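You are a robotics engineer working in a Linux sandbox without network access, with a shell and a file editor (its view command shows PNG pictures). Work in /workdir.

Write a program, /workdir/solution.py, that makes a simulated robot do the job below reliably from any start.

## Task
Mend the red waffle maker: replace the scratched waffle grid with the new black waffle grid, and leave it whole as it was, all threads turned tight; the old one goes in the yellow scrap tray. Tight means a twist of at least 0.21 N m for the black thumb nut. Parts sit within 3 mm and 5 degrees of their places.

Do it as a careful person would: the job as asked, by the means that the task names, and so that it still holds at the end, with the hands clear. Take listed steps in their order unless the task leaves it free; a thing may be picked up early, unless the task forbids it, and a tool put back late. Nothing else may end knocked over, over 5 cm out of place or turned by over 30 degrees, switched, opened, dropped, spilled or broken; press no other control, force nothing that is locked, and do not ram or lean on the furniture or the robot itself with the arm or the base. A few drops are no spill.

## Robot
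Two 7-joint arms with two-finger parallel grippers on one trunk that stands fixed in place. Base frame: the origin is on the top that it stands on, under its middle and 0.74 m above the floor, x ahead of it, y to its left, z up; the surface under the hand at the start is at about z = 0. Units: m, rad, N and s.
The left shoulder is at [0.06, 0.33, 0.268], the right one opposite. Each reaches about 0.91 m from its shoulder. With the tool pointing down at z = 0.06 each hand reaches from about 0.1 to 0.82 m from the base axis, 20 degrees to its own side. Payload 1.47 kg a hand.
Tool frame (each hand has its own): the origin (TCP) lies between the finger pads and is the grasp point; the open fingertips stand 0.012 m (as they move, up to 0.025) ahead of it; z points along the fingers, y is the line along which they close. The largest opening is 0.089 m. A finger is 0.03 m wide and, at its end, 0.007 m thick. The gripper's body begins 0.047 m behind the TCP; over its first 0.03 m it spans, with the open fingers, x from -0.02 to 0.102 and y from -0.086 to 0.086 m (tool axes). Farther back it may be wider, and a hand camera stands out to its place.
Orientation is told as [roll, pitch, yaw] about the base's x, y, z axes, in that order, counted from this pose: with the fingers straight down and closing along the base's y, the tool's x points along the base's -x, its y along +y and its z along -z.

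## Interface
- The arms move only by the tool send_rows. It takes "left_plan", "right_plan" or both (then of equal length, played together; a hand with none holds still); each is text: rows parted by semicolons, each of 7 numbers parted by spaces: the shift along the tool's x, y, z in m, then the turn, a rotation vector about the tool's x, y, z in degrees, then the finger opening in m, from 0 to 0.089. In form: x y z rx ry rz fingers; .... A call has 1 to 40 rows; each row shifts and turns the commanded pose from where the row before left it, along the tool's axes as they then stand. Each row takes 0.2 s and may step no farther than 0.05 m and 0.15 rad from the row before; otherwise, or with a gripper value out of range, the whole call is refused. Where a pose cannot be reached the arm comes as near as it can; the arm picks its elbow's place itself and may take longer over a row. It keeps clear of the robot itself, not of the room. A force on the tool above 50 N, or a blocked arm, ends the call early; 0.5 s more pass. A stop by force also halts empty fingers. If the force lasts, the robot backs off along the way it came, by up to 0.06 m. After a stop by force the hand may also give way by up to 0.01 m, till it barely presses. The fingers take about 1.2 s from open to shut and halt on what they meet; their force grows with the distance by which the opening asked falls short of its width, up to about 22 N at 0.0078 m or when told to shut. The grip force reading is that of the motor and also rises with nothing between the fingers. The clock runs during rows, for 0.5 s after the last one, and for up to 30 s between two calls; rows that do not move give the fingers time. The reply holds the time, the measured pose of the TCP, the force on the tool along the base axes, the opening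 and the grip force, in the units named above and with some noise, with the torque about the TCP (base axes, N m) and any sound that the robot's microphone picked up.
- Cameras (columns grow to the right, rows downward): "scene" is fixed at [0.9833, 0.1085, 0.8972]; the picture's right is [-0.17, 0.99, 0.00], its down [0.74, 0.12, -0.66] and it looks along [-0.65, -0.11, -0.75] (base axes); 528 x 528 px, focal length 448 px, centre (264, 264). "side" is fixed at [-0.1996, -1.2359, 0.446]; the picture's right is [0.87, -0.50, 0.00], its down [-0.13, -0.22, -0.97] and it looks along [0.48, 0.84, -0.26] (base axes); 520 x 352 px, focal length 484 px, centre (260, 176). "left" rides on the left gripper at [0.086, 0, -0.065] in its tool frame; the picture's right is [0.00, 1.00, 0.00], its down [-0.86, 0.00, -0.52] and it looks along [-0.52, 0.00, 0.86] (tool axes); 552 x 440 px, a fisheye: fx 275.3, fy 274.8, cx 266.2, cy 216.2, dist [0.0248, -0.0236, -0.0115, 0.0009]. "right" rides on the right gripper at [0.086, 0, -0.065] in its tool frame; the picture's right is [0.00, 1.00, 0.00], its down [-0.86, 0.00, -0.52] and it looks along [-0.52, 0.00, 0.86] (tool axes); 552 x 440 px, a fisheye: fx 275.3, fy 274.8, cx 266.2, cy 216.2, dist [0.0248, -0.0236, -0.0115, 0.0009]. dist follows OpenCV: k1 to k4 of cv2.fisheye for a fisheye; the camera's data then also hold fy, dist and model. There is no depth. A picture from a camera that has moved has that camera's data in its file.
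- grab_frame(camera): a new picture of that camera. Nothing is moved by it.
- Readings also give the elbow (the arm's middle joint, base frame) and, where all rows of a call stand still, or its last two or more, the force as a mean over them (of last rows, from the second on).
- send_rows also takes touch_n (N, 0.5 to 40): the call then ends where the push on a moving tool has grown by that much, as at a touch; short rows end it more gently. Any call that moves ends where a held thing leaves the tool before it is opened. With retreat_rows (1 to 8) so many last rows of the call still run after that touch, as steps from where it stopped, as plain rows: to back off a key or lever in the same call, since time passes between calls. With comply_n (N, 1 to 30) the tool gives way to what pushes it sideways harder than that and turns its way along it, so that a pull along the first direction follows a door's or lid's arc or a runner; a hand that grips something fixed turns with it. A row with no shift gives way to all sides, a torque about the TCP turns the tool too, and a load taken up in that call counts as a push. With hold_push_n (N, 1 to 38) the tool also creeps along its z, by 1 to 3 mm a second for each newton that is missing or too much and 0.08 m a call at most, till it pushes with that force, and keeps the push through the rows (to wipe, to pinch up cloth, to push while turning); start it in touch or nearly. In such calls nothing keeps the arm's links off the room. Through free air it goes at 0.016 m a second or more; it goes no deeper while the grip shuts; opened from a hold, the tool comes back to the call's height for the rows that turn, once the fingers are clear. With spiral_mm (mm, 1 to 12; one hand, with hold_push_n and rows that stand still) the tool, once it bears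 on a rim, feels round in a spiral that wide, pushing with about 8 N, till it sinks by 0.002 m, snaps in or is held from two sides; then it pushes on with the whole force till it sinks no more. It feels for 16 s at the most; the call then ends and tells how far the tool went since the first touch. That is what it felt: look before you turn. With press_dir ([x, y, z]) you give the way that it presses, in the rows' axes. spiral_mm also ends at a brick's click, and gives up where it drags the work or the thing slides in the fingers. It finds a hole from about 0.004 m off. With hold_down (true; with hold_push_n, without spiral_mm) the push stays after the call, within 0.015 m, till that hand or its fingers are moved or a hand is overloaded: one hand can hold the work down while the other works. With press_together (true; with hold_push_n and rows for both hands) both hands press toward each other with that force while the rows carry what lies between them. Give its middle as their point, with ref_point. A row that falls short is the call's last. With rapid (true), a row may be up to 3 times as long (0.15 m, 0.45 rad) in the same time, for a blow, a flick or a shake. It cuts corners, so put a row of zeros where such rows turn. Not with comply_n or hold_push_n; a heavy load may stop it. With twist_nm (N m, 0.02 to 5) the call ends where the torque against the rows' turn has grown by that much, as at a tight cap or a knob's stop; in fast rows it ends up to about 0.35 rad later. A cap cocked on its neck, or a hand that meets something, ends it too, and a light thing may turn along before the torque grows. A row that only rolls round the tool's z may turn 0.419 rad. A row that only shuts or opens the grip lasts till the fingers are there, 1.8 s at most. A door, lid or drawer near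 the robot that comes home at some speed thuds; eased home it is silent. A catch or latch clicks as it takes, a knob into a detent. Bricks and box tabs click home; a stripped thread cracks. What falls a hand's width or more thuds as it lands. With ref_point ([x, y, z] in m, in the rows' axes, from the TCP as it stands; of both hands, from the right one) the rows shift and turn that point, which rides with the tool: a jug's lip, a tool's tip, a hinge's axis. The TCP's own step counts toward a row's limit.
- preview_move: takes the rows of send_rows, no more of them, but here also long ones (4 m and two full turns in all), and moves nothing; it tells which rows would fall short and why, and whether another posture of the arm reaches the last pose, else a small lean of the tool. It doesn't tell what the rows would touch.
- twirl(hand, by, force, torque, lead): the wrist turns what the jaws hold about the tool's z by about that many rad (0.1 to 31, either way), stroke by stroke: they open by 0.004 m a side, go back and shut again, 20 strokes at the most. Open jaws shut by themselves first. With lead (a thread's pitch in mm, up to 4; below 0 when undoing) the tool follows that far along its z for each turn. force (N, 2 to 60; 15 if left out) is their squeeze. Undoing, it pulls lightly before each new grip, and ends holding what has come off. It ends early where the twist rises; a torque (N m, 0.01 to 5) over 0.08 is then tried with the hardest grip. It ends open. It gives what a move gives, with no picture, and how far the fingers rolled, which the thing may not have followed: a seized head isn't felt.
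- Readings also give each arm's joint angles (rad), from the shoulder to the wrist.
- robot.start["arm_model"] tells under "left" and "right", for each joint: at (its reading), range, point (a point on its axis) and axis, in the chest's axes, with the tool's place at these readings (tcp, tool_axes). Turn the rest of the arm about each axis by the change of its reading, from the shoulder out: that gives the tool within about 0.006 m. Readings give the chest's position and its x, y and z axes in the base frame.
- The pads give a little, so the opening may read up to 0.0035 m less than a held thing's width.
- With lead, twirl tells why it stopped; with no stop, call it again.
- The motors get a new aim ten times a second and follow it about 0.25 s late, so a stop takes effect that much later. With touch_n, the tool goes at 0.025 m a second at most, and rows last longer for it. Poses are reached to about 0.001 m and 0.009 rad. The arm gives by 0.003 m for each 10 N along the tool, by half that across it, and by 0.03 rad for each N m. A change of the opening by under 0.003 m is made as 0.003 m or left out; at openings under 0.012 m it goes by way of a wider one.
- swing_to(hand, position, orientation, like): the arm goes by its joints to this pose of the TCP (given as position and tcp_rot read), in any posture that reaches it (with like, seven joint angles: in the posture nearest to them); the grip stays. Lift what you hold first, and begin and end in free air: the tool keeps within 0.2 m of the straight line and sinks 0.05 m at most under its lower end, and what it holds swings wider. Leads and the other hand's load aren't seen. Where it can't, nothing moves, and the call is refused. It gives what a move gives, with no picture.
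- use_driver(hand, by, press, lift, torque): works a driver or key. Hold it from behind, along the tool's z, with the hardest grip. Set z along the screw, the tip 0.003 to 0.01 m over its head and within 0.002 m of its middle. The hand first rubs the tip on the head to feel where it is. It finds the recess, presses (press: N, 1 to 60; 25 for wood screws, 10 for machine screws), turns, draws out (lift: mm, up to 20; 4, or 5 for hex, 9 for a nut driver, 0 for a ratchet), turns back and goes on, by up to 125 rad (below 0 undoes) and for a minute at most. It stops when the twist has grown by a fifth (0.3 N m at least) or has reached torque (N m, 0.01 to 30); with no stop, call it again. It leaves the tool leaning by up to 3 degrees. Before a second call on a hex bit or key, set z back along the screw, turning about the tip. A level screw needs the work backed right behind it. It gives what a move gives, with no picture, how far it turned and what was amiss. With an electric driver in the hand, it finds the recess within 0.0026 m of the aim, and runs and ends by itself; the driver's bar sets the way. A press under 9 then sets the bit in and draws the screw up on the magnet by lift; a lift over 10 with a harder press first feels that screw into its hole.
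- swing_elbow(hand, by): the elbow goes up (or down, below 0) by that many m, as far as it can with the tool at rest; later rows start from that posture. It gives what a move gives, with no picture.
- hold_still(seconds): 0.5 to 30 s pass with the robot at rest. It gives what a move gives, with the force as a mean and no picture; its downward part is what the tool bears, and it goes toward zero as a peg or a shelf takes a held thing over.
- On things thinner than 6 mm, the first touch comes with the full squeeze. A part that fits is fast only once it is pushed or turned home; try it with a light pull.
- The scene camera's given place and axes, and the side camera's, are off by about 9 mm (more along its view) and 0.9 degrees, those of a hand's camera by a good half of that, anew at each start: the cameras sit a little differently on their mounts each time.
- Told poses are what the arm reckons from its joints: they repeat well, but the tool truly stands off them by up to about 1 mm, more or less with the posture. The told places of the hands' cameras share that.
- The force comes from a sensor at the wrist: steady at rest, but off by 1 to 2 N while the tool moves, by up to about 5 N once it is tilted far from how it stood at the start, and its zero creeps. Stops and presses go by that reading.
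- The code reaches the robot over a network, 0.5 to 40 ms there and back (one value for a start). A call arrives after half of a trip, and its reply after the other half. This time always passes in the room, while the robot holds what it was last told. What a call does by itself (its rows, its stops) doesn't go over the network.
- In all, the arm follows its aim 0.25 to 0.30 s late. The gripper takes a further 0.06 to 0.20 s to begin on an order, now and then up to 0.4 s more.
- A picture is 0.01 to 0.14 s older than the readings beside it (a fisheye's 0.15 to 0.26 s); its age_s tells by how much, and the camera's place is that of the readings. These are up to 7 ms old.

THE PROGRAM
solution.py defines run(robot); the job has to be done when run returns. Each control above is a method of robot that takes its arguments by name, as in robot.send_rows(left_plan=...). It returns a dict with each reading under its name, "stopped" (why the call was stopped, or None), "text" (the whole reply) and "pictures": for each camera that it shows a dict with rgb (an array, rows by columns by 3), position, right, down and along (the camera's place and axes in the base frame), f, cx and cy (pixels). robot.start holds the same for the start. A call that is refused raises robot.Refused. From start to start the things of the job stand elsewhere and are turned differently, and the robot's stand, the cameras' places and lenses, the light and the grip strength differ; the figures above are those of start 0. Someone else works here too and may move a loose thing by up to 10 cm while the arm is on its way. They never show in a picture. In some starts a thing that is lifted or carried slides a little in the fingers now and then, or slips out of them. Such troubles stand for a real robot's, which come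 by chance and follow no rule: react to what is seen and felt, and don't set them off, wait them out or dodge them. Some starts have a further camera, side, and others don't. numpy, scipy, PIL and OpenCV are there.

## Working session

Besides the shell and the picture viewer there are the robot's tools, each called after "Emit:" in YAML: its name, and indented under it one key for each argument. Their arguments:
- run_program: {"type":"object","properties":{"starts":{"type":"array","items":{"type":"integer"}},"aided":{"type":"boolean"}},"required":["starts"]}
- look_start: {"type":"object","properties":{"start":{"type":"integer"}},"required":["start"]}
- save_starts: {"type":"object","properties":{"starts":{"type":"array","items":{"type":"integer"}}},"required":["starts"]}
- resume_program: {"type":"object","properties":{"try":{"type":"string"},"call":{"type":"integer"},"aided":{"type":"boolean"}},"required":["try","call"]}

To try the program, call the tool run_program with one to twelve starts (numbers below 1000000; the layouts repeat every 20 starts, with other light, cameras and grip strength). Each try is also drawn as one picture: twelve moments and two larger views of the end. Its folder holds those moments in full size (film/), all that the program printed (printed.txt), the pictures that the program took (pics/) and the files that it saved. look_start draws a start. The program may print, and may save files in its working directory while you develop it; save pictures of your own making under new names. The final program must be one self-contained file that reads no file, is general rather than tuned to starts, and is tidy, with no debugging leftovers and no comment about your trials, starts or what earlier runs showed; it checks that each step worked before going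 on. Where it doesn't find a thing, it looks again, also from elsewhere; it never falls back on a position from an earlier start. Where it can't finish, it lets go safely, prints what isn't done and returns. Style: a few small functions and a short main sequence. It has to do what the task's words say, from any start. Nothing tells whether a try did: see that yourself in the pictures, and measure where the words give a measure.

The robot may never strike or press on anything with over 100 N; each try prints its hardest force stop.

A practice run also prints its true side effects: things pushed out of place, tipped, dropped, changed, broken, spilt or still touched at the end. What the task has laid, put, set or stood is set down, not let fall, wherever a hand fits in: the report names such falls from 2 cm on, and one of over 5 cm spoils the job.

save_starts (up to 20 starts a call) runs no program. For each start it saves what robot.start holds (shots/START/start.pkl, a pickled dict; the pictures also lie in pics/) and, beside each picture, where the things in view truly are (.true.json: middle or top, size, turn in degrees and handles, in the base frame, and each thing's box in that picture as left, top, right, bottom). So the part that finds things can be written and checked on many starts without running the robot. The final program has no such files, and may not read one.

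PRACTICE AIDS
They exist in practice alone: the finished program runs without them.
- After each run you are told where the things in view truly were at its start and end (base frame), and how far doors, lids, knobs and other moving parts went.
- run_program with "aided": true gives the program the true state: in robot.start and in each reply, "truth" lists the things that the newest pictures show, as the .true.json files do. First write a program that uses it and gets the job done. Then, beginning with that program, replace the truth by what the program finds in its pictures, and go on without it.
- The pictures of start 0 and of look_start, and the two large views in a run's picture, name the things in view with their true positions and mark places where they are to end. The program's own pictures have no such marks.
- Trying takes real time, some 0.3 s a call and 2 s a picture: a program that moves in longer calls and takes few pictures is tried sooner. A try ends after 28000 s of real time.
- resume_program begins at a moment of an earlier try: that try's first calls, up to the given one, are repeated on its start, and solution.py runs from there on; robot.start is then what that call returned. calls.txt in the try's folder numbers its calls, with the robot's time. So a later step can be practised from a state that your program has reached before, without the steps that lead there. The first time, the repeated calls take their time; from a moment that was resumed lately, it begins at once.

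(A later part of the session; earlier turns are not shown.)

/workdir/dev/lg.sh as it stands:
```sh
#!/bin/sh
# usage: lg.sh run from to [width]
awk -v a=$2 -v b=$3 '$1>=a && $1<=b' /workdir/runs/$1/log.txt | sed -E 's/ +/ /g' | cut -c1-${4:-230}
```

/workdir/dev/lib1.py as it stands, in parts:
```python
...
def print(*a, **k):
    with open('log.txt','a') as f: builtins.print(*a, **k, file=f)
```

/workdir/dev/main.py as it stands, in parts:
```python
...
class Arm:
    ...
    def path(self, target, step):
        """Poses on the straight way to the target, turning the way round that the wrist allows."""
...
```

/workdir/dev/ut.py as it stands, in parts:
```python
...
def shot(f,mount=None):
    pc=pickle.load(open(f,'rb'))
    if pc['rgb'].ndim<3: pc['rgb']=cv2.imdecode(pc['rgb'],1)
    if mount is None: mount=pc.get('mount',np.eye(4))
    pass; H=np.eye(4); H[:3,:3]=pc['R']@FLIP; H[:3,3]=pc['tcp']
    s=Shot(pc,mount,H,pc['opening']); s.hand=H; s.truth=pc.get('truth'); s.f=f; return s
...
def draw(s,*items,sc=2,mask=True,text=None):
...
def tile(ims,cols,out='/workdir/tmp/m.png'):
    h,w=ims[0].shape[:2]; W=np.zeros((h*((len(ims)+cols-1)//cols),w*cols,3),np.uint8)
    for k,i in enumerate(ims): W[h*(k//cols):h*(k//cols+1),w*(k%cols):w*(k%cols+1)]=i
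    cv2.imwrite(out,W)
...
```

Emit:
resume_program:
  try: "017_start5"
  call: 116
  aided: true

```text
start 5: the program ran to its end; ended at 827 s after 296 calls; force stops 1, the hardest at 50 N; side effects: none; picture: runs/018_start5/film.png
truly, at the start (base frame, m): black waffle grid middle [0.334, 0.229, 0.009], turned -111.0 degrees; batter drip ring middle [0.365, -0.1, 0.077], turned -90.0 degrees; black thumb nut middle [0.365, 0.01, 0.085], turned -90.0 degrees; black thumb nut middle [0.365, -0.21, 0.085], turned -90.0 degrees; scratched waffle grid middle [0.365, -0.1, 0.071], turned -90.0 degrees; scrap top [0.345, -0.457, 0.004], turned -69.0 degrees; red waffle maker lid middle [0.52, -0.1, 0.206], turned to 112.0 degrees (shut 0.0, open 112.0); waffle maker leaflet middle [0.615, -0.444, 0.133], turned -91.0 degrees; red waffle maker middle [0.37, -0.1, 0.055], turned -90.0 degrees; yellow scrap tray middle [0.345, -0.457, 0.015], turned -69.0 degrees
truly, at the end (base frame, m): black waffle grid middle [0.334, 0.229, 0.009], turned -111.0 degrees; batter drip ring middle [0.407, -0.084, 0.077], turned -110.0 degrees; black thumb nut middle [0.204, 0.078, 0.014], turned 137.0 degrees; black thumb nut middle [0.368, -0.187, 0.085], turned -110.0 degrees; scratched waffle grid middle [0.407, -0.084, 0.071], turned -110.0 degrees; scrap top [0.345, -0.457, 0.004], turned -69.0 degrees; chocolate chip pan middle [0.295, 0.623, 0.03], turned -90.0 degrees; strawberry pan middle [0.295, 0.531, 0.03], turned -90.0 degrees; blueberry pan middle [0.295, 0.715, 0.03], turned -90.0 degrees; topping lid middle [0.44, 0.623, 0.013], turned -90.0 degrees; topping lid middle [0.44, 0.531, 0.013], turned -90.0 degrees; yellow scrap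 tray middle [0.345, -0.457, 0.015], turned -69.0 degrees; topping lid middle [0.44, 0.715, 0.013], turned -90.0 degrees; waffle maker leaflet middle [0.615, -0.444, 0.133], turned -91.0 degrees; topping cooler leaflet middle [0.634, 0.84, 0.133], turned -90.0 degrees
truly, parts that move: red waffle maker lid turns from 0 (shut) to 112 (open) degrees: 112 at the start, 112 to 112 on the way, 112 at the end
0 [] 20
FAIL  "solution.py", line 632, in close_look
    arm.go(view @ pose(yaw=turn))
    ~~~~~~^^^^^^^^^^^^^^^^^^^^^^^
  File "solution.py", line 410, in go
    raise Setback(stopped or f"the {self.side} hand does not get there")
<run_path>.Setback: stopped in row 8 (right hand): the force on the tool passed its limit at 50 N (the readings are from after the stop); the commanded pose is now the measured one
```

```bash
cd /workdir; dev/lg.sh 018_start5 0 1000 170 | grep -E "SETBACK|TRUE black thumb|find NUT|choose_grip ->|lower ->|>>" | head -120
```

```text
 0 0.0 choose_grip -> (left 0 <0.0000 0.0000 0.0000 y-30.0 t0.0>)
 6 345.8 TRUE black thumb nut [0.28, 0.01, 0.071] 133.0 0
 9 349.6 TRUE black thumb nut [0.28, 0.01, 0.071] 133.0 0
 9 349.6 find NUT (p001 p002) (<0.2795 0.0106 0.0582 y0.0 t0.0> 0.8217) 0.2s
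 15 357.8 TRUE black thumb nut [0.28, 0.01, 0.083] 133.0 0
 15 357.8 find NUT (p003) (<0.2797 0.0105 0.0702 y0.0 t0.0> 0.7574) 0.1s
 19 364.6 . send_rows left [0.1949, 0.0304, 0.1379] [ 1.8 -1.8 60. ] F [-0.4, -0.5, -0.4] op 0.0452 q [ 0.91 -0.32 0.24 2.63 0.09 0.87 -1.01] >> ['heard: thud']
 27 372.7 find NUT (p005) (<0.3801 -0.1191 -0.0224 y0.0 t0.0> 0.6487) 0.4s
 27 372.7 find NUT (p005) (<0.2515 0.1604 0.0051 y33.8 t73.3> 0.4961) 1.9s
 27 372.7 find NUT (p005) (<0.2294 0.0207 0.0315 y0.0 t180.0> 0.7665) 0.2s
 33 382.9 find NUT (p006 p007) (<0.2287 0.0211 0.0291 y0.0 t180.0> 0.7397) 0.1s
 33 382.9 choose_grip -> (left 0 <0.0000 0.0000 0.0190 y-135.0 t100.0>)
 35 389.6 . send_rows left [0.1729, 0.0213, 0.1697] [-10.8 44.5 164.7] F [-1.1, -1.3, -0.8] op 0.026 q [ 0.5 -0.88 1.2 2.76 0.01 0.76 1.35] >> ["left hand out of reach, a
 36 390.4 . send_rows left [0.173, 0.0214, 0.1696] [-10.8 44.5 164.7] F [-1.1, -1.1, -0.8] op 0.026 q [ 0.5 -0.88 1.2 2.76 0. 0.76 1.35] >> ["left hand out of reach, appr
 37 391.1 . send_rows left [0.173, 0.0213, 0.1696] [-10.8 44.5 164.7] F [-1.0, -1.3, -0.8] op 0.026 q [ 0.5 -0.88 1.2 2.76 0. 0.76 1.35] >> ["left hand out of reach, appr
 38 391.9 . send_rows left [0.173, 0.0213, 0.1696] [-10.8 44.5 164.7] F [-1.0, -1.3, -0.8] op 0.026 q [ 0.5 -0.88 1.2 2.76 0. 0.76 1.35] >> ["left hand out of reach, appr
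 39 392.6 . send_rows left [0.173, 0.0213, 0.1696] [-10.8 44.5 164.7] F [-1.0, -1.3, -0.8] op 0.026 q [ 0.5 -0.88 1.2 2.76 0. 0.76 1.35] >> ["left hand out of reach, appr
 40 393.4 . send_rows left [0.173, 0.0214, 0.1696] [-10.8 44.5 164.7] F [-1.1, -1.2, -0.7] op 0.026 q [ 0.5 -0.88 1.2 2.76 0. 0.76 1.35] >> ["left hand out of reach, appr
 40 393.4 SETBACK the left hand does not get there
 43 400.4 choose_grip -> (right 0 <0.0000 0.0000 0.0190 y135.0 t100.0>)
 47 408.3 . swing_elbow right [0.3654, 0.0211, 0.1701] [ -0.1 0.1 -179.9] F [0.1, -0.2, 0.0] op 0.0256 q [-0.99 -0.21 1.79 2.15 0.25 0.96 0.66] {'by': 0.2} >> ['right han
 48 410.5 . send_rows right [0.1783, 0.0214, 0.1707] [ 0. 47.1 179.8] F [0.4, -0.6, 0.6] op 0.0256 q [-0.93 0.2 2.63 2.54 -1.01 1.2 2.31] >> ["right hand out of reach, ap
 49 411.3 . send_rows right [0.1784, 0.0212, 0.1706] [ -0.1 47. 179.8] F [0.0, 0.1, 0.6] op 0.0256 q [-0.94 0.2 2.62 2.54 -1.01 1.2 2.31] >> ["right hand out of reach, ap
 50 412.1 . send_rows right [0.1784, 0.0212, 0.1706] [ -0.1 47. 179.8] F [0.0, 0.2, 0.6] op 0.0256 q [-0.94 0.2 2.62 2.54 -1.01 1.2 2.31] >> ["right hand out of reach, ap
 50 412.1 SETBACK the right hand does not get there
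 52 415.4 . swing_elbow right [0.3651, 0.0217, 0.1703] [ 0.4 0.2 179.8] F [0.3, -0.3, 0.2] op 0.0888 q [-0.24 0.12 1.12 2.15 -0.14 0.95 0.97] {'by': 0.2} >> ['right hand 
 55 421.2 choose_grip -> (left 1 <0.0000 0.0000 0.0190 y135.0 t100.0>)
 66 441.6 find NUT (p008 p009) (<0.2287 0.0211 0.0293 y0.0 t180.0> 0.6956) 0.1s
 68 446.0 . send_rows left [0.2294, 0.0505, 0.0542] [-0.3 50. 89.9] F [2.0, -2.1, 1.6] op 0.026 q [ 1.69 -1.54 -2.17 2.93 -2.08 0.56 -0.1 ] {'touch_n': 3} >> ["stopped in
 68 446.0 SETBACK the fingers do not get round the left thumb nut
 71 451.3 . swing_elbow left [0.3649, 0.05, 0.1692] [ 0.3 -0.1 89.9] F [-0.5, -0.7, -0.6] op 0.0888 q [ 1.58 -0.16 -0.82 2.34 -0.14 0.92 -0.72] {'by': 0.2} >> ['left hand
 73 456.6 . swing_elbow left [0.3646, 0.5801, 0.2985] [ 0. 0.1 109.9] F [-0.5, -0.7, -0.5] op 0.0888 q [-0.23 -0.31 -0.39 2.13 -0.12 1.3 -1.8 ] {'by': 0.2} >> ['left hand
 74 457.6 choose_grip -> (left 4 <0.0000 0.0000 0.0190 y180.0 t100.0>)
 84 474.7 find NUT (p010 p011) (<0.2287 0.0211 0.0293 y0.0 t180.0> 0.7571) 0.1s
 90 483.9 TRUE black thumb nut [0.229, 0.021, 0.026] 22.0 180
 90 483.9 find NUT (p012) (<0.2284 0.0205 0.0417 y-90.6 t178.0> 0.6518) 0.1s
 94 496.7 . send_rows left [0.2162, 0.0211, 0.0837] [ -0.4 50.1 179.8] F [-1.0, -1.4, -0.8] op 0.0148 q [ 0.08 -0.88 1.66 2.81 0.04 0.4 1.67] {'touch_n': 3} >> ["stopped 
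 94 496.7 lower -> 0.0531
 96 499.2 . send_rows left [0.2114, 0.0219, 0.088] [ -0.4 50.1 179.8] F [-1.0, -1.6, -0.9] op 0.026 q [ 0.12 -0.88 1.64 2.81 0.04 0.42 1.67] >> ["left hand out of reach, 
 97 499.9 . send_rows left [0.2113, 0.0216, 0.0881] [ -0.4 50.1 179.8] F [-1.0, -1.3, -0.9] op 0.026 q [ 0.12 -0.88 1.64 2.81 0.04 0.43 1.67] >> ["left hand out of reach,
 98 500.7 . send_rows left [0.2113, 0.0216, 0.0881] [ -0.4 50.1 179.8] F [-1.0, -1.5, -0.9] op 0.026 q [ 0.12 -0.88 1.64 2.81 0.04 0.43 1.67] >> ["left hand out of reach,
 98 500.7 SETBACK the left hand does not get there
 111 519.8 find NUT (p014) (<0.3799 -0.1159 -0.0220 y0.0 t0.0> 0.6661) 0.4s
 111 519.8 find NUT (p014) (<0.2515 0.1591 0.0077 y33.6 t72.2> 0.4713) 2.2s
 111 519.8 find NUT (p014) (<0.1819 0.0492 0.0299 y0.0 t180.0> 0.7256) 0.2s
 117 530.2 find NUT (p015 p016) (<0.1820 0.0497 0.0292 y0.0 t180.0> 0.7789) 0.1s
 117 530.2 choose_grip -> (left 4 <0.0000 0.0000 0.0190 y180.0 t100.0>)
 126 544.8 find NUT (p017 p018) (<0.1819 0.0496 0.0294 y0.0 t180.0> 0.7999) 0.1s
 132 554.0 TRUE black thumb nut [0.181, 0.049, 0.026] 124.0 180
 132 554.0 find NUT (p019) (<0.1889 0.0491 0.0377 y-8.7 t171.0> 0.7130) 0.1s
 134 562.0 . send_rows left [0.1701, 0.0489, 0.1204] [-16.1 46.2 158.5] F [-0.8, -1.4, -1.2] op 0.0156 q [ 1.04 -0.34 0.68 2.82 -0.84 0.91 2.06] >> ["left hand out of rea
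 135 562.7 . send_rows left [0.1702, 0.049, 0.1204] [-16.1 46.2 158.4] F [-0.8, -1.5, -1.1] op 0.0156 q [ 1.05 -0.34 0.68 2.82 -0.83 0.91 2.06] >> ["left hand out of reac
 136 570.4 lower -> 0.0165
 138 573.3 . send_rows left [0.1371, 0.0612, 0.0717] [-12.3 47.3 163.2] F [-0.7, -1.4, -1.3] op 0.0256 q [ 0.53 -0.43 1.37 2.85 -0.61 0.73 2.16] >> ["left hand out of rea
 139 574.0 . send_rows left [0.1356, 0.0612, 0.0726] [-12.4 47.3 163.2] F [-0.8, -1.4, -1.3] op 0.0256 q [ 0.54 -0.43 1.37 2.85 -0.61 0.74 2.16] >> ["left hand out of rea
 140 574.8 . send_rows left [0.1358, 0.0613, 0.0725] [-12.4 47.3 163.2] F [-0.8, -1.4, -1.2] op 0.0256 q [ 0.54 -0.43 1.37 2.85 -0.61 0.74 2.16] >> ["left hand out of rea
 140 574.8 SETBACK the left hand does not get there
 144 583.5 . swing_elbow left [0.3642, 0.5798, 0.3007] [ -0.1 -0.1 110.2] F [-0.2, -0.7, -0.8] op 0.0888 q [-0.05 -0.35 -0.55 2.13 -0.18 1.32 -1.74] {'by': 0.2} >> ['left
 154 595.3 find NUT (p021) (<0.2175 0.0827 -0.0078 y0.0 t0.0> 0.5561) 0.4s
 154 595.3 find NUT (p021) (<0.3128 -0.0157 0.0735 y-57.5 t83.3> 0.4783) 1.9s
 154 595.3 find NUT (p021) (<0.2252 0.0751 0.0579 y0.0 t180.0> 0.6983) 0.2s
 157 601.6 TRUE black thumb nut [0.215, 0.085, 0.014] 24.0 180
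 160 605.4 TRUE black thumb nut [0.215, 0.085, 0.014] 24.0 180
 160 605.4 find NUT (p022 p023) (<0.2118 0.0780 0.0434 y0.0 t180.0> 0.3770) 0.1s
 164 611.1 find NUT (p024) (<0.2205 0.0841 -0.0062 y0.0 t0.0> 0.5020) 0.4s
 164 611.1 find NUT (p024) (<0.1995 0.0864 0.0097 y-4.3 t64.8> 0.5963) 1.8s
 164 611.1 find NUT (p024) (<0.2129 0.0855 0.0287 y0.0 t180.0> 0.7199) 0.2s
 167 617.2 TRUE black thumb nut [0.215, 0.085, 0.014] 24.0 180
 170 621.0 TRUE black thumb nut [0.215, 0.085, 0.014] 24.0 180
 170 621.0 find NUT (p025 p026) (<0.2147 0.0853 0.0292 y0.0 t180.0> 0.7812) 0.1s
 170 621.0 choose_grip -> (left 4 <0.0000 0.0000 0.0190 y45.0 t100.0>)
 172 624.0 . swing_elbow left [0.2133, 0.0863, 0.1695] [ 0. -0.1 170.1] F [-0.3, -0.4, -0.6] op 0.0888 q [ 1. -0.57 0. 2.74 0. 0.98 0.83] {'by': 0.2} >> ['left hand out o
 177 635.9 TRUE black thumb nut [0.215, 0.085, 0.014] 24.0 180
 180 639.6 TRUE black thumb nut [0.215, 0.085, 0.014] 24.0 180
 180 639.6 find NUT (p027 p028) (<0.2147 0.0855 0.0289 y0.0 t180.0> 0.8060) 0.1s
 186 648.8 TRUE black thumb nut [0.215, 0.085, 0.026] 23.0 180
 186 648.8 find NUT (p029) (<0.2146 0.0858 0.0413 y49.4 t176.8> 0.7566) 0.1s
 190 662.5 . send_rows left [0.2236, 0.0945, 0.0289] [-0.1 49.9 44.6] F [2.4, -1.3, 0.4] op 0.0148 q [ 2.05 -0.9 -1.9 2.76 -0.23 0.6 -1.9 ] {'touch_n': 3} >> ["stopped in
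 190 662.5 lower -> -0.0012
 196 670.5 find NUT (p030) (<0.3657 0.0086 0.0479 y0.0 t0.0> 0.4007) 0.4s
 196 670.5 find NUT (p030) (<0.3148 0.0060 0.0669 y-63.1 t82.5> 0.5301) 2.0s
 196 670.5 find NUT (p030) (<0.3622 -0.0656 0.0284 y0.0 t180.0> 0.4126) 0.2s
 202 680.7 find NUT (p031 p032) (<0.3081 0.0055 0.0649 y-56.9 t98.1> 0.3276) 0.2s
 206 686.4 find NUT (p033) (<0.3493 -0.0029 -0.0006 y0.0 t0.0> 0.4057) 0.4s
 206 686.4 find NUT (p033) (<0.3409 0.1340 0.0088 y91.3 t71.6> 0.5292) 1.9s
 206 686.4 find NUT (p033) (<0.3170 0.1813 0.0345 y0.0 t180.0> 0.4224) 0.2s
 212 696.5 find NUT (p034 p035) (<0.3521 0.1342 0.0267 y91.5 t76.0> 0.3021) 0.1s
 216 703.0 find NUT (p036) (<0.3706 0.3267 -0.0106 y0.0 t0.0> 0.4258) 0.4s
 216 703.0 find NUT (p036) (<0.3676 0.1902 -0.0049 y-55.6 t81.0> 0.4936) 2.0s
 216 703.0 find NUT (p036) (<0.3081 0.1878 0.0267 y0.0 t180.0> 0.4007) 0.2s
 217 707.0 . swing_elbow left [0.3653, 0.2354, 0.2398] [ 0.1 0.2 40. ] F [-0.1, -0.3, -0.6] op 0.0888 q [ 0.79 -0.58 -0.42 2.49 -0.24 1.21 -1.92] {'by': 0.2} >> ['left ha
 221 711.0 find NUT (p037) (<0.3872 -0.0939 -0.0196 y0.0 t0.0> 0.6272) 0.4s
 221 711.0 find NUT (p037) (<0.3778 -0.1537 0.0721 y-82.9 t70.0> 0.5012) 2.0s
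 221 711.0 find NUT (p037) (<0.3880 -0.0937 0.0234 y0.0 t180.0> 0.5493) 0.2s
 227 721.2 find NUT (p038 p039) (<0.3804 -0.1038 -0.0192 y0.0 t0.0> 0.0808) 0.2s
 232 727.7 find NUT (p040) (<0.3780 0.2635 -0.0057 y0.0 t0.0> 0.4008) 0.4s
 232 727.7 find NUT (p040) (<0.2948 0.2481 -0.0052 y149.2 t72.9> 0.5720) 1.9s
 232 727.7 find NUT (p040) (<0.3273 0.2825 0.0906 y0.0 t180.0> 0.4067) 0.2s
 238 737.8 find NUT (p041 p042) (<0.2957 0.2593 -0.0114 y151.3 t67.9> 0.3585) 0.1s
 242 744.3 . swing_elbow left [0.3651, 0.58, 0.2998] [ -0.2 0. 110.1] F [-0.1, -0.7, -0.6] op 0.0888 q [-0.08 -0.34 -0.52 2.13 -0.17 1.31 -1.75] {'by': 0.2} >> ['left han
 247 749.7 TRUE black thumb nut [0.365, -0.21, 0.085] -90.0 0
 247 749.7 find NUT (p043) (<0.3502 -0.0896 -0.0144 y0.0 t0.0> 0.6567) 0.4s
 247 749.7 find NUT (p043) (<0.4074 -0.0786 0.0119 y6.0 t82.9> 0.5526) 1.8s
 247 749.7 find NUT (p043) (<0.3497 -0.0893 0.0304 y0.0 t180.0> 0.5782) 0.2s
 253 759.7 find NUT (p044 p045) (<0.3600 -0.0796 -0.0071 y0.0 t0.0> 0.1130) 0.1s
 255 762.1 . swing_elbow right [0.3505, -0.0897, 0.1703] [ 0.1 0.1 -120.1] F [0.3, -0.2, 0.3] op 0.0888 q [ 0.08 -0.29 0.59 2.46 0.2 0.92 -0.51] {'by': 0.2} >> ['right ha
 261 770.3 find NUT (p046) (<0.3318 0.5293 0.0720 y0.0 t0.0> 0.4336) 0.4s
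 261 770.3 find NUT (p046) (<0.3532 0.5363 0.0235 y0.1 t77.3> 0.5612) 2.1s
 261 770.3 find NUT (p046) (<0.3398 0.5424 0.0133 y0.0 t180.0> 0.4257) 0.2s
 267 780.6 find NUT (p047 p048) (<0.3576 0.5257 0.0286 y2.1 t81.3> 0.1736) 0.2s
 272 787.1 find NUT (p049) (<0.3213 -0.4997 0.0014 y0.0 t0.0> 0.2965) 0.5s
 272 787.1 find NUT (p049) (<0.4228 -0.5075 0.0632 y25.9 t71.4> 0.3759) 2.2s
 272 787.1 find NUT (p049) (<0.2679 -0.4398 0.0884 y0.0 t180.0> 0.2491) 0.2s
 272 787.1 SETBACK the left thumb nut is not to be seen
 281 801.5 find NUT (p051) (<0.3247 0.1782 0.0017 y0.0 t0.0> 0.4546) 0.4s
 281 801.5 find NUT (p051) (<0.3570 0.2291 0.0616 y4.1 t72.6> 0.4355) 2.2s
 281 801.5 find NUT (p051) (<0.3398 -0.1256 0.0280 y0.0 t180.0> 0.4725) 0.3s
 284 809.0 find NUT (p052) (<0.3415 0.1719 0.0081 y0.0 t0.0> 0.4090) 0.4s
 284 809.0 find NUT (p052) (<0.4344 -0.1279 0.0793 y-0.2 t87.1> 0.5487) 2.1s
 284 809.0 find NUT (p052) (<0.3342 0.1772 0.0326 y0.0 t180.0> 0.4568) 0.2s
```

```bash
cd /workdir; grep -m3 -E "^ *(36|49|135) " runs/018_start5/log.txt | sed -E 's/.*>>//' | cut -c1-300; cat > tmp/a.py <<'E'
import sys; sys.path.insert(0,'dev')
from ut import *
ims=[]
for n in (29,30,33,52):
    s=shot(glob.glob('runs/018_start5/p%03d*.pkl'%n)[0]); print([t for t in s.truth if 'nut' in t['name']]); ims.append(draw(s,sc=1))
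tile(ims,2)
E
python tmp/a.py
```

```text
 ["left hand out of reach, approached as far as the arm can: row 1 (row 1: the arm would meet the robot's body; short by 0.002 m and 0.07 rad)"]
 ["right hand out of reach, approached as far as the arm can: row 1 (row 1: the arm would meet the robot's body; short by 0.011 m and 0.052 rad)"]
 ["left hand out of reach, approached as far as the arm can: row 1 (row 1: the arm would meet the robot's body; short by 0.0 m and 0.07 rad)"]
[{'name': 'black thumb nut', 'centre': [0.215, 0.085, 0.026], 'size': [0.028, 0.028, 0.028], 'yaw': 23.0, 'tilt': 180, 'foot_top_z': [0.012, 0.04]}, {'name': 'black thumb nut', 'centre': [0.365, -0.21, 0.085], 'size': [0.028, 0.028, 0.028], 'yaw': -90.0, 'tilt': 0, 'foot_top_z': [0.071, 0.099]}]
[{'name': 'black thumb nut', 'centre': [0.204, 0.078, 0.014], 'size': [0.028, 0.028, 0.028], 'yaw': 137.0, 'tilt': 90, 'foot_top_z': [-0.004, 0.031]}, {'name': 'black thumb nut', 'centre': [0.365, -0.21, 0.085], 'size': [0.028, 0.028, 0.028], 'yaw': -90.0, 'tilt': 0, 'foot_top_z': [0.071, 0.099]}]
[{'name': 'black thumb nut', 'centre': [0.204, 0.078, 0.014], 'size': [0.028, 0.028, 0.028], 'yaw': 137.0, 'tilt': 90, 'foot_top_z': [-0.004, 0.031]}, {'name': 'black thumb nut', 'centre': [0.365, -0.21, 0.085], 'size': [0.028, 0.028, 0.028], 'yaw': -90.0, 'tilt': 0, 'foot_top_z': [0.071, 0.099]}]
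[{'name': 'black thumb nut', 'centre': [0.204, 0.078, 0.014], 'size': [0.028, 0.028, 0.028], 'yaw': 137.0, 'tilt': 90, 'foot_top_z': [-0.004, 0.031]}, {'name': 'black thumb nut', 'centre': [0.365, -0.21, 0.085], 'size': [0.028, 0.028, 0.028], 'yaw': -90.0, 'tilt': 0, 'foot_top_z': [0.071, 0.099]}]
```

View /workdir/tmp/m.png

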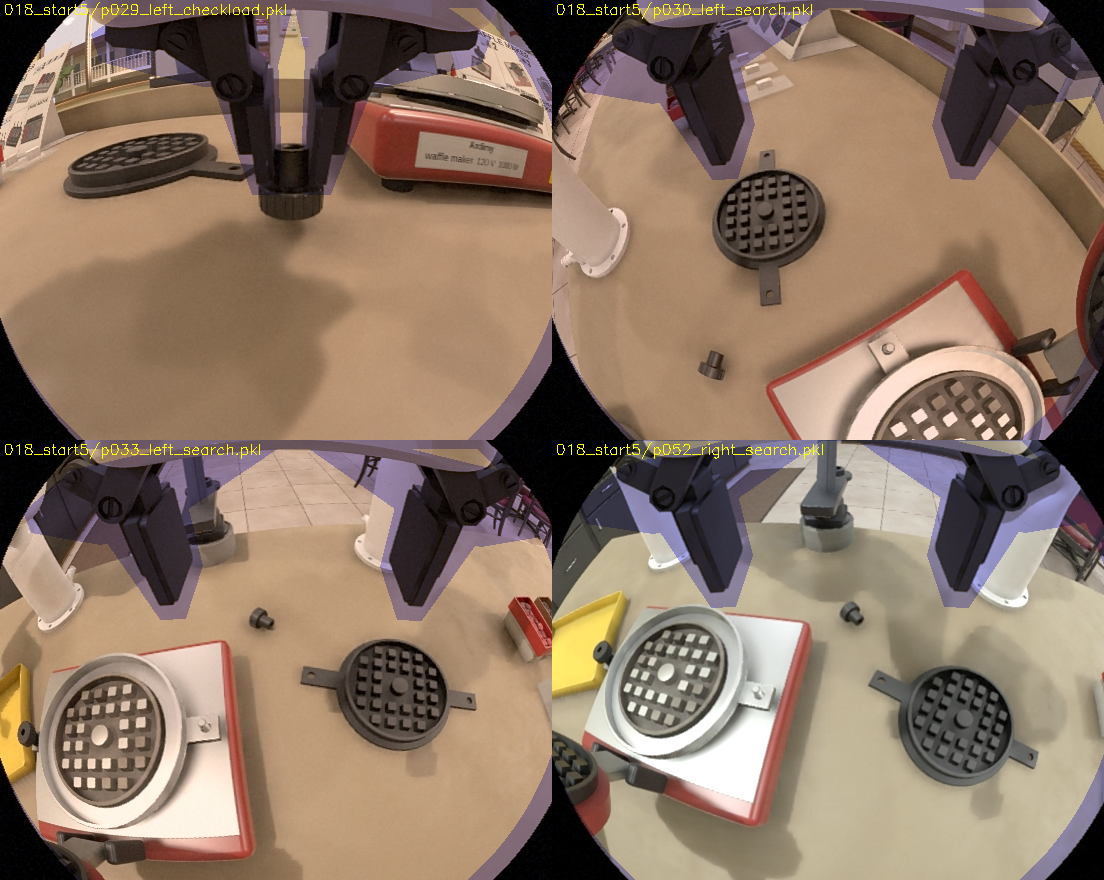

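```bash
cd /workdir && wc -l dev/*.py && cat dev/see.py
```

```text
   590 dev/act.py
   543 dev/act_v1.py
    24 dev/cam.py
    78 dev/dbg.py
    25 dev/e1.py
   106 dev/e10.py
    14 dev/e11.py
    11 dev/e2.py
    24 dev/e3.py
    33 dev/e4.py
    29 dev/e5.py
    37 dev/e6.py
     7 dev/e7.py
     4 dev/e8.py
    11 dev/e9.py
    53 dev/lib0.py
    71 dev/lib1.py
   888 dev/main.py
    15 dev/mont.py
   298 dev/see.py
    34 dev/ut.py
  2895 total
"""Mend the waffle maker: nuts and drip ring off, old grid into the scrap tray, new grid in, ring and nuts back on.

Parts are found by fitting the edges of their shapes to the hand cameras' pictures. A part's pose is that of the
middle of its underside, with the ears along y. A hand's pose is that of its TCP, with z pointing back from the fingers.
"""
from contextlib import suppress
from dataclasses import dataclass, field
from functools import cache

import cv2
import numpy as np
from numpy.linalg import inv, norm
from scipy.optimize import least_squares
from scipy.spatial.transform import Rotation


class Setback(Exception):
    """A step did not work; another attempt may."""


# ---------------------------------------------------------------- poses

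def pose(xyz=(0, 0, 0), yaw=0.0, rotvec=None):
    """A 4 x 4 pose from a place and a yaw in degrees, or a rotation vector."""
    T = np.eye(4)
    T[:3, :3] = Rotation.from_rotvec([0, 0, np.radians(yaw)] if rotvec is None else rotvec).as_matrix()
    T[:3, 3] = xyz
    return T


def pitched(angle):
    return pose(rotvec=(0, np.radians(angle), 0))


def nudged(T, six):
    return T @ pose(six[:3], rotvec=six[3:])


def six_of(T):
    return np.r_[T[:3, 3], Rotation.from_matrix(T[:3, :3]).as_rotvec()]


def moved_to(T, xyz):
    return pose(xyz - T[:3, 3]) @ T


def raised(T, height):
    return pose((0, 0, height)) @ T


def apart(T, U):
    return norm(T[:3, 3] - U[:3, 3])


def wrapped(angle, period=360):
    return (angle + period / 2) % period - period / 2


def placed(T, points):
    return np.asarray(points) @ T[:3, :3].T + T[:3, 3]


def yaw_of(T):
    return np.degrees(np.arctan2(T[1, 0] - T[0, 1], T[0, 0] + T[1, 1]))


def tilt_of(T):
    return np.degrees(np.arccos(np.clip(T[2, 2], -1, 1)))


# ---------------------------------------------------------------- shapes of the parts

def disc(radius, x=0.0, y=0.0):
    a = np.linspace(0, 2 * np.pi, int(np.clip(radius * 2000, 16, 120)), endpoint=False)
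    return np.c_[x + radius * np.cos(a), y + radius * np.sin(a)]


def box(half_x, half_y, x=0.0, y=0.0):
    corners = np.array([(1, 1), (-1, 1), (-1, -1), (1, -1), (1, 1)]) * (half_x, half_y) + (x, y)
    return np.vstack([np.linspace(a, b, int(np.ceil(norm(b - a) / 0.004)), endpoint=False)
                      for a, b in zip(corners, corners[1:])])


class Shape:
    """A part as layers (outline, height), later ones over earlier ones, and the edges that these give."""

    def __init__(self, layers, colours, is_round):
        self.colours, self.is_round = colours, is_round
        self.relief = np.zeros((801, 801), np.float32)
        for outline, top in layers:
            cv2.fillPoly(self.relief, [np.int32(outline / 0.0005 + 400.5)], top)
        starts = np.vstack([outline for outline, _ in layers])
        ends = np.vstack([np.roll(outline, -1, 0) for outline, _ in layers])
        middle, along = (starts + ends) / 2, (ends - starts) / norm(ends - starts, axis=1)[:, None]
        low, high = np.sort([self.height(middle + side * along[:, ::-1] * (1, -1)) for side in (-0.001, 0.001)], 0)
        edges = np.c_[middle, high, along, 0 * high][high > low]
        self.points, self.along = edges[:, :3], edges[:, 3:]

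    def height(self, points):
        cell = np.clip(np.int32(points[..., :2] / 0.0005 + 400.5), 0, 800)
        return self.relief[cell[..., 1], cell[..., 0]]

    def solid(self, points):
        return points[..., 2] <= self.height(points)

    def in_sight(self, points, eye):
        rays = (eye - points) / norm(eye - points, axis=1)[:, None]
        return ~self.solid(points + np.arange(0.002, 0.04, 0.002)[:, None, None] * rays).any(0)

    def seen_from(self, eye):
        """The edges that the part itself does not hide."""
        free = self.in_sight(self.points, eye)
        return self.points[free], self.along[free]

    def outline(self, eye):
        """A few edges to search by; of a round part, those that do not depend on its turn."""
        points, along = self.seen_from(eye)
        few = np.flatnonzero((abs((points * along).sum(1)) < 1e-6) | (not self.is_round))
        few = few[::max(1, len(few) // 70)]
        return points[few], along[few]


class Knob(Shape):
    """A wide head on a thin shank, both bored through, as it looks from any side."""

    def __init__(self, head, shank, bore, shoulder, top):
        self.colours, self.is_round, self.top = (GREY,), True, top
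        self.radius = lambda z: np.where(z > shoulder, head, shank)
        rims = (head, top), (bore, top), (head, shoulder), (shank, 0), (bore, 0)
        self.points = np.array([(x, y, z) for radius, z in rims for x, y in disc(radius)])
        self.along = np.cross((0, 0, 1), self.points) / norm(self.points[:, :2], axis=1)[:, None]

    def solid(self, points):
        z = points[..., 2]
        return (z > 0) & (z < self.top) & (norm(points[..., :2], axis=-1) < self.radius(z))

    def seen_from(self, eye):
        points, along = super().seen_from(eye)
        aside = np.cross((0, 0, 1), eye) / (norm(eye[:2]) + 1e-9)
        flanks = np.array([side * aside * self.radius(z) + (0, 0, z) for side in (-1, 1) for z in np.arange(0.001, self.top, 0.003)])
        flanks = flanks[self.in_sight(flanks, eye)]
        return np.vstack([points, flanks]), np.vstack([along, 0 * flanks + (0, 0, 1)])

    outline = seen_from


def ears(top):
    return [(box(0.012, 0.024, 0, 0.098), top), (box(0.012, 0.024, 0, -0.098), top), (disc(0.0048, 0, 0.11), 0), (disc(0.0048, 0, -0.11), 0)]


GREY, RED, YELLOW = (0.33, 0.34, 0.33), (1, -1, 0), (0.5, 0, -0.5)
PEGS = [(box(0.0053, 0.0053, 0.019 * i, 0.019 * j), 0.018)
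        for i in np.arange(-2.5, 3) for j in np.arange(-2.5, 3) if 1 < np.hypot(i, j) < 3]
GRID = Shape(ears(0.006) + [(disc(0.078), 0.006), (disc(0.070), 0.018), (disc(0.066), 0.006), (disc(0.011), 0.018)] + PEGS,
             (GREY,), True)
RING = Shape(ears(0.003) + [(disc(0.092), 0.017), (disc(0.0885), 0.003), (disc(0.0715), 0)], (GREY, (1, 0, -1)), True)
NUT = Knob(head=0.014, shank=0.0077, bore=0.0042, shoulder=0.017, top=0.028)
MAKER = Shape([(box(0.1004, 0.1272, -0.0017), 0.057)], (RED,), False)
TRAY = Shape([(box(0.1, 0.14), 0.03)], (YELLOW,), False)


# ---------------------------------------------------------------- pictures

class Shot:
    """A hand camera's picture, with the camera's pose and a mask of what the gripper leaves in view."""

    def __init__(self, picture, mount, hand, opening):
        self.picture, self.maps = picture, {}
        self.told = np.eye(4)
        self.told[:3] = np.transpose([picture[key] for key in ("right", "down", "along", "position")])
        self.camera = self.told @ mount
        rows, columns = picture["rgb"].shape[:2]
        self.clear = cv2.circle(np.zeros((rows, columns), np.uint8), (columns // 2, rows // 2), int(0.53 * columns), 1, -1)
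        inner, tip = opening / 2 - 0.002, 1.5 * opening ** 2 - 0.027
        finger = (inner, tip), (inner + 0.011, tip), (inner + 0.018, 0.03), (inner, 0.03)
        linkage = (inner, 0.025), (inner + 0.02, 0.025), (inner + 0.05, 0.04), (inner + 0.05, 0.05), (0, 0.05)
        for side in (-1, 1):
            for corners in (finger, linkage):
                self.hide(placed(hand, [(x, side * y, z) for x in (-0.017, 0.017) for y, z in corners]))
        self.clear[int(self.project(placed(hand, (0.02, 0, 0.038))).imag):] = 0

    def hide(self, points):
        cv2.fillConvexPoly(self.clear, cv2.convexHull(np.int32(self.project(points)[:, None].view(float))), 0)

    def project(self, points, camera=None):
        """Pixels of points in the base frame, as column + 1j * row."""
        camera = self.camera if camera is None else camera
        x, y, z = np.moveaxis((points - camera[:3, 3]) @ camera[:3, :3], -1, 0)
        radius, lens = np.hypot(x, y) + 1e-9, self.picture
        angle = np.minimum(np.arctan2(radius, z), 1.4)
        scale = angle * np.polyval([*lens["dist"][::-1], 1], angle ** 2) / radius
        return lens["cx"] + lens["f"] * x * scale + 1j * (lens["cy"] + lens["fy"] * y * scale)

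    def edge_map(self, colours, spread=0):
        """Squared contrast, its direction as a doubled angle; with a spread, capped at 1 and blurred."""
        if (colours, spread) not in self.maps:
            rgb = cv2.GaussianBlur(np.float32(self.picture["rgb"]), (0, 0), 0.8)
            down, right = np.gradient(rgb @ np.float32(colours).T, axis=(0, 1))
            edges = ((right + 1j * down) ** 2).sum(2) / (cv2.GaussianBlur(rgb.mean(2), (0, 0), 6) + 20) ** 2
            if spread:
                edges *= self.clear / (abs(edges) + 0.025 ** 2)
            edges = np.float32(np.dstack([edges.real, edges.imag]))
            self.maps[colours, spread] = cv2.GaussianBlur(edges, (0, 0), spread) if spread else edges
        return self.maps[colours, spread]

    def edges(self, points, along):
        """Where the model's edges lie in the picture, and their unit normals there."""
        pixels = self.project(points)
        normals = 1j * (self.project(points + 0.001 * along) - pixels)
        return pixels, normals / (abs(normals) + 1e-9)

    def response(self, pixels, normals, colours, spread=0):
        found, turned = sample(self.edge_map(colours, spread), pixels), normals ** 2
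        return found[..., 0] * turned.real + found[..., 1] * turned.imag

    def visible(self, shape, T):
        points, along = shape.seen_from(placed(inv(T), self.camera[:3, 3]))
        pixels, normals = self.edges(placed(T, points), along @ T[:3, :3].T)
        shown = sample(self.clear, pixels[None])[0] > 0
        return points[shown], pixels[shown], normals[shown]

    def match(self, shape, T, width):
        """For each visible edge point: the pixel of the picture's edge next to it, the normal and a weight."""
        points, pixels, normals = self.visible(shape, T)
        steps = np.linspace(-2.5, 2.5, 41) * width
        strength = self.response(pixels[:, None] + normals[:, None] * steps, normals[:, None], shape.colours)
        strength = np.maximum(strength, 0) * np.exp(-0.5 * (steps / width) ** 2)
        peak = strength.max(1, initial=0)
        near = strength ** 2 * (abs(steps - steps[strength.argmax(1)][:, None]) < 2) + 1e-20
        return points, pixels + normals * (near @ steps) / near.sum(1), normals, peak / (peak + 0.025 ** 2)


def sample(image, pixels):
    if not pixels.size:
        return np.zeros(pixels.shape + image.shape[2:])
    return cv2.remap(image, np.float32(pixels.real), np.float32(pixels.imag), cv2.INTER_LINEAR)


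# Ways in which a fit may change a pose: 0 to 2 shift it along its own axes, 3 to 5 turn it about them.
SHIFT, FLAT, LEVEL, NO_SPIN, FREE = [0, 1, 2], [0, 1, 5], [0, 1, 2, 5], [0, 1, 2, 3, 4], [0, 1, 2, 3, 4, 5]


def fit(shots, shape, T, free=FLAT):
    """Draw the shape's edges onto the pictures' edges. Gives the pose and a score from 0 to 1."""
    basis = np.diag([0.001] * 3 + [0.01] * 3)[free]
    for width in (5, 4, 3, 3, 2, 2, 2, 1.5, 1.5, 1.5, 1.5, 1.5):
        rows, misses = [0.5 * np.eye(len(free))], [np.zeros(len(free))]
        for shot in shots:
            points, found, normals, weights = shot.match(shape, T, width)
            miss, *moved = [((found - shot.project(placed(nudged(T, six), points))) / normals).real
                            for six in (np.zeros(6), *basis)]
            weights = np.sqrt(weights / (1 + (2 * miss / width) ** 2))
            rows.append(((miss - moved) * weights).T)
            misses.append(miss * weights)
        T = nudged(T, np.linalg.lstsq(np.vstack(rows), np.hstack(misses), rcond=None)[0] @ basis)
    agree = np.hstack([shot.response(pixels[None], normals, shape.colours, 0.5)[0]
                       for shot in shots for _, pixels, normals in [shot.visible(shape, T)]])
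    return T, agree.sum() / max(len(agree), 0.3 * len(shape.points) * len(shots))


def scan(shot, shape, T, reach, step):
    """The best few places, with their scores, for the shape's outline on a level lattice round T."""
    line = np.arange(-int(reach / step), int(reach / step) + 1) * step
    shifts = np.dstack(np.meshgrid(line, line, [0.0]))
    points, along = shape.outline(placed(inv(T), shot.camera[:3, 3]))
    points, along = placed(T, points), along @ T[:3, :3].T
    scores = np.float32([shot.response(*shot.edges(points + row[:, None], along), shape.colours, 1.5).mean(1)
                         for row in shifts])
    peaks = scores == cv2.dilate(scores, np.ones((5, 5)))
    return [(scores[peaks][i], pose(shifts[peaks][i]) @ T) for i in np.argsort(-scores[peaks])[:3]]


def best_turn(shot, shape, T, turns):
    """T, turned about its own axis by whichever of these angles suits the picture best."""
    poses = [T @ pose(yaw=turn) for turn in turns]
    points = np.array([placed(U, shape.points) for U in poses])
    along = np.array([shape.along @ U[:3, :3].T for U in poses])
    return poses[shot.response(*shot.edges(points, along), shape.colours, 1.5).sum(1).argmax()]


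def find(shots, shape, guesses, reach, turns=(0,), free=FLAT, tries=4):
    """Search round the guessed poses and fit the likeliest finds. Gives the best pose and its score."""
    shot = shots[-1]
    step = 0.015 * min(abs(shot.camera[2, 3] - T[2, 3]) + 0.1 * apart(shot.camera, T) for T in guesses)
    starts = guesses if shape.is_round else [T @ pose(yaw=turn) for T in guesses for turn in turns]
    finds = sorted((hit for T in starts for hit in scan(shot, shape, T, reach, step)), key=lambda hit: -hit[0])
    poses = [best_turn(shot, shape, T, turns) if shape.is_round else T for _, T in finds[:tries]]
    return max((fit(shots, shape, T, free) for T in poses), key=lambda result: result[1])


def solve_mount(sights, T):
    """The camera's error and the maker's pose that explain all sights: (shot, points, pixels, normals, weights)."""
    def misses(x):
        mount, maker = nudged(np.eye(4), x[:6]), T @ pose((x[6], x[7], 0), np.degrees(x[8]))
        return np.hstack([((pixels - shot.project(placed(maker, points), shot.told @ mount)) / normals).real * weights
                          for shot, points, pixels, normals, weights in sights] + [x[:6] * 100])
    x = least_squares(misses, np.zeros(9), loss="soft_l1", f_scale=0.5, x_scale=0.001).x
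    return nudged(np.eye(4), x[:6]), T @ pose((x[6], x[7], 0), np.degrees(x[8]))
```

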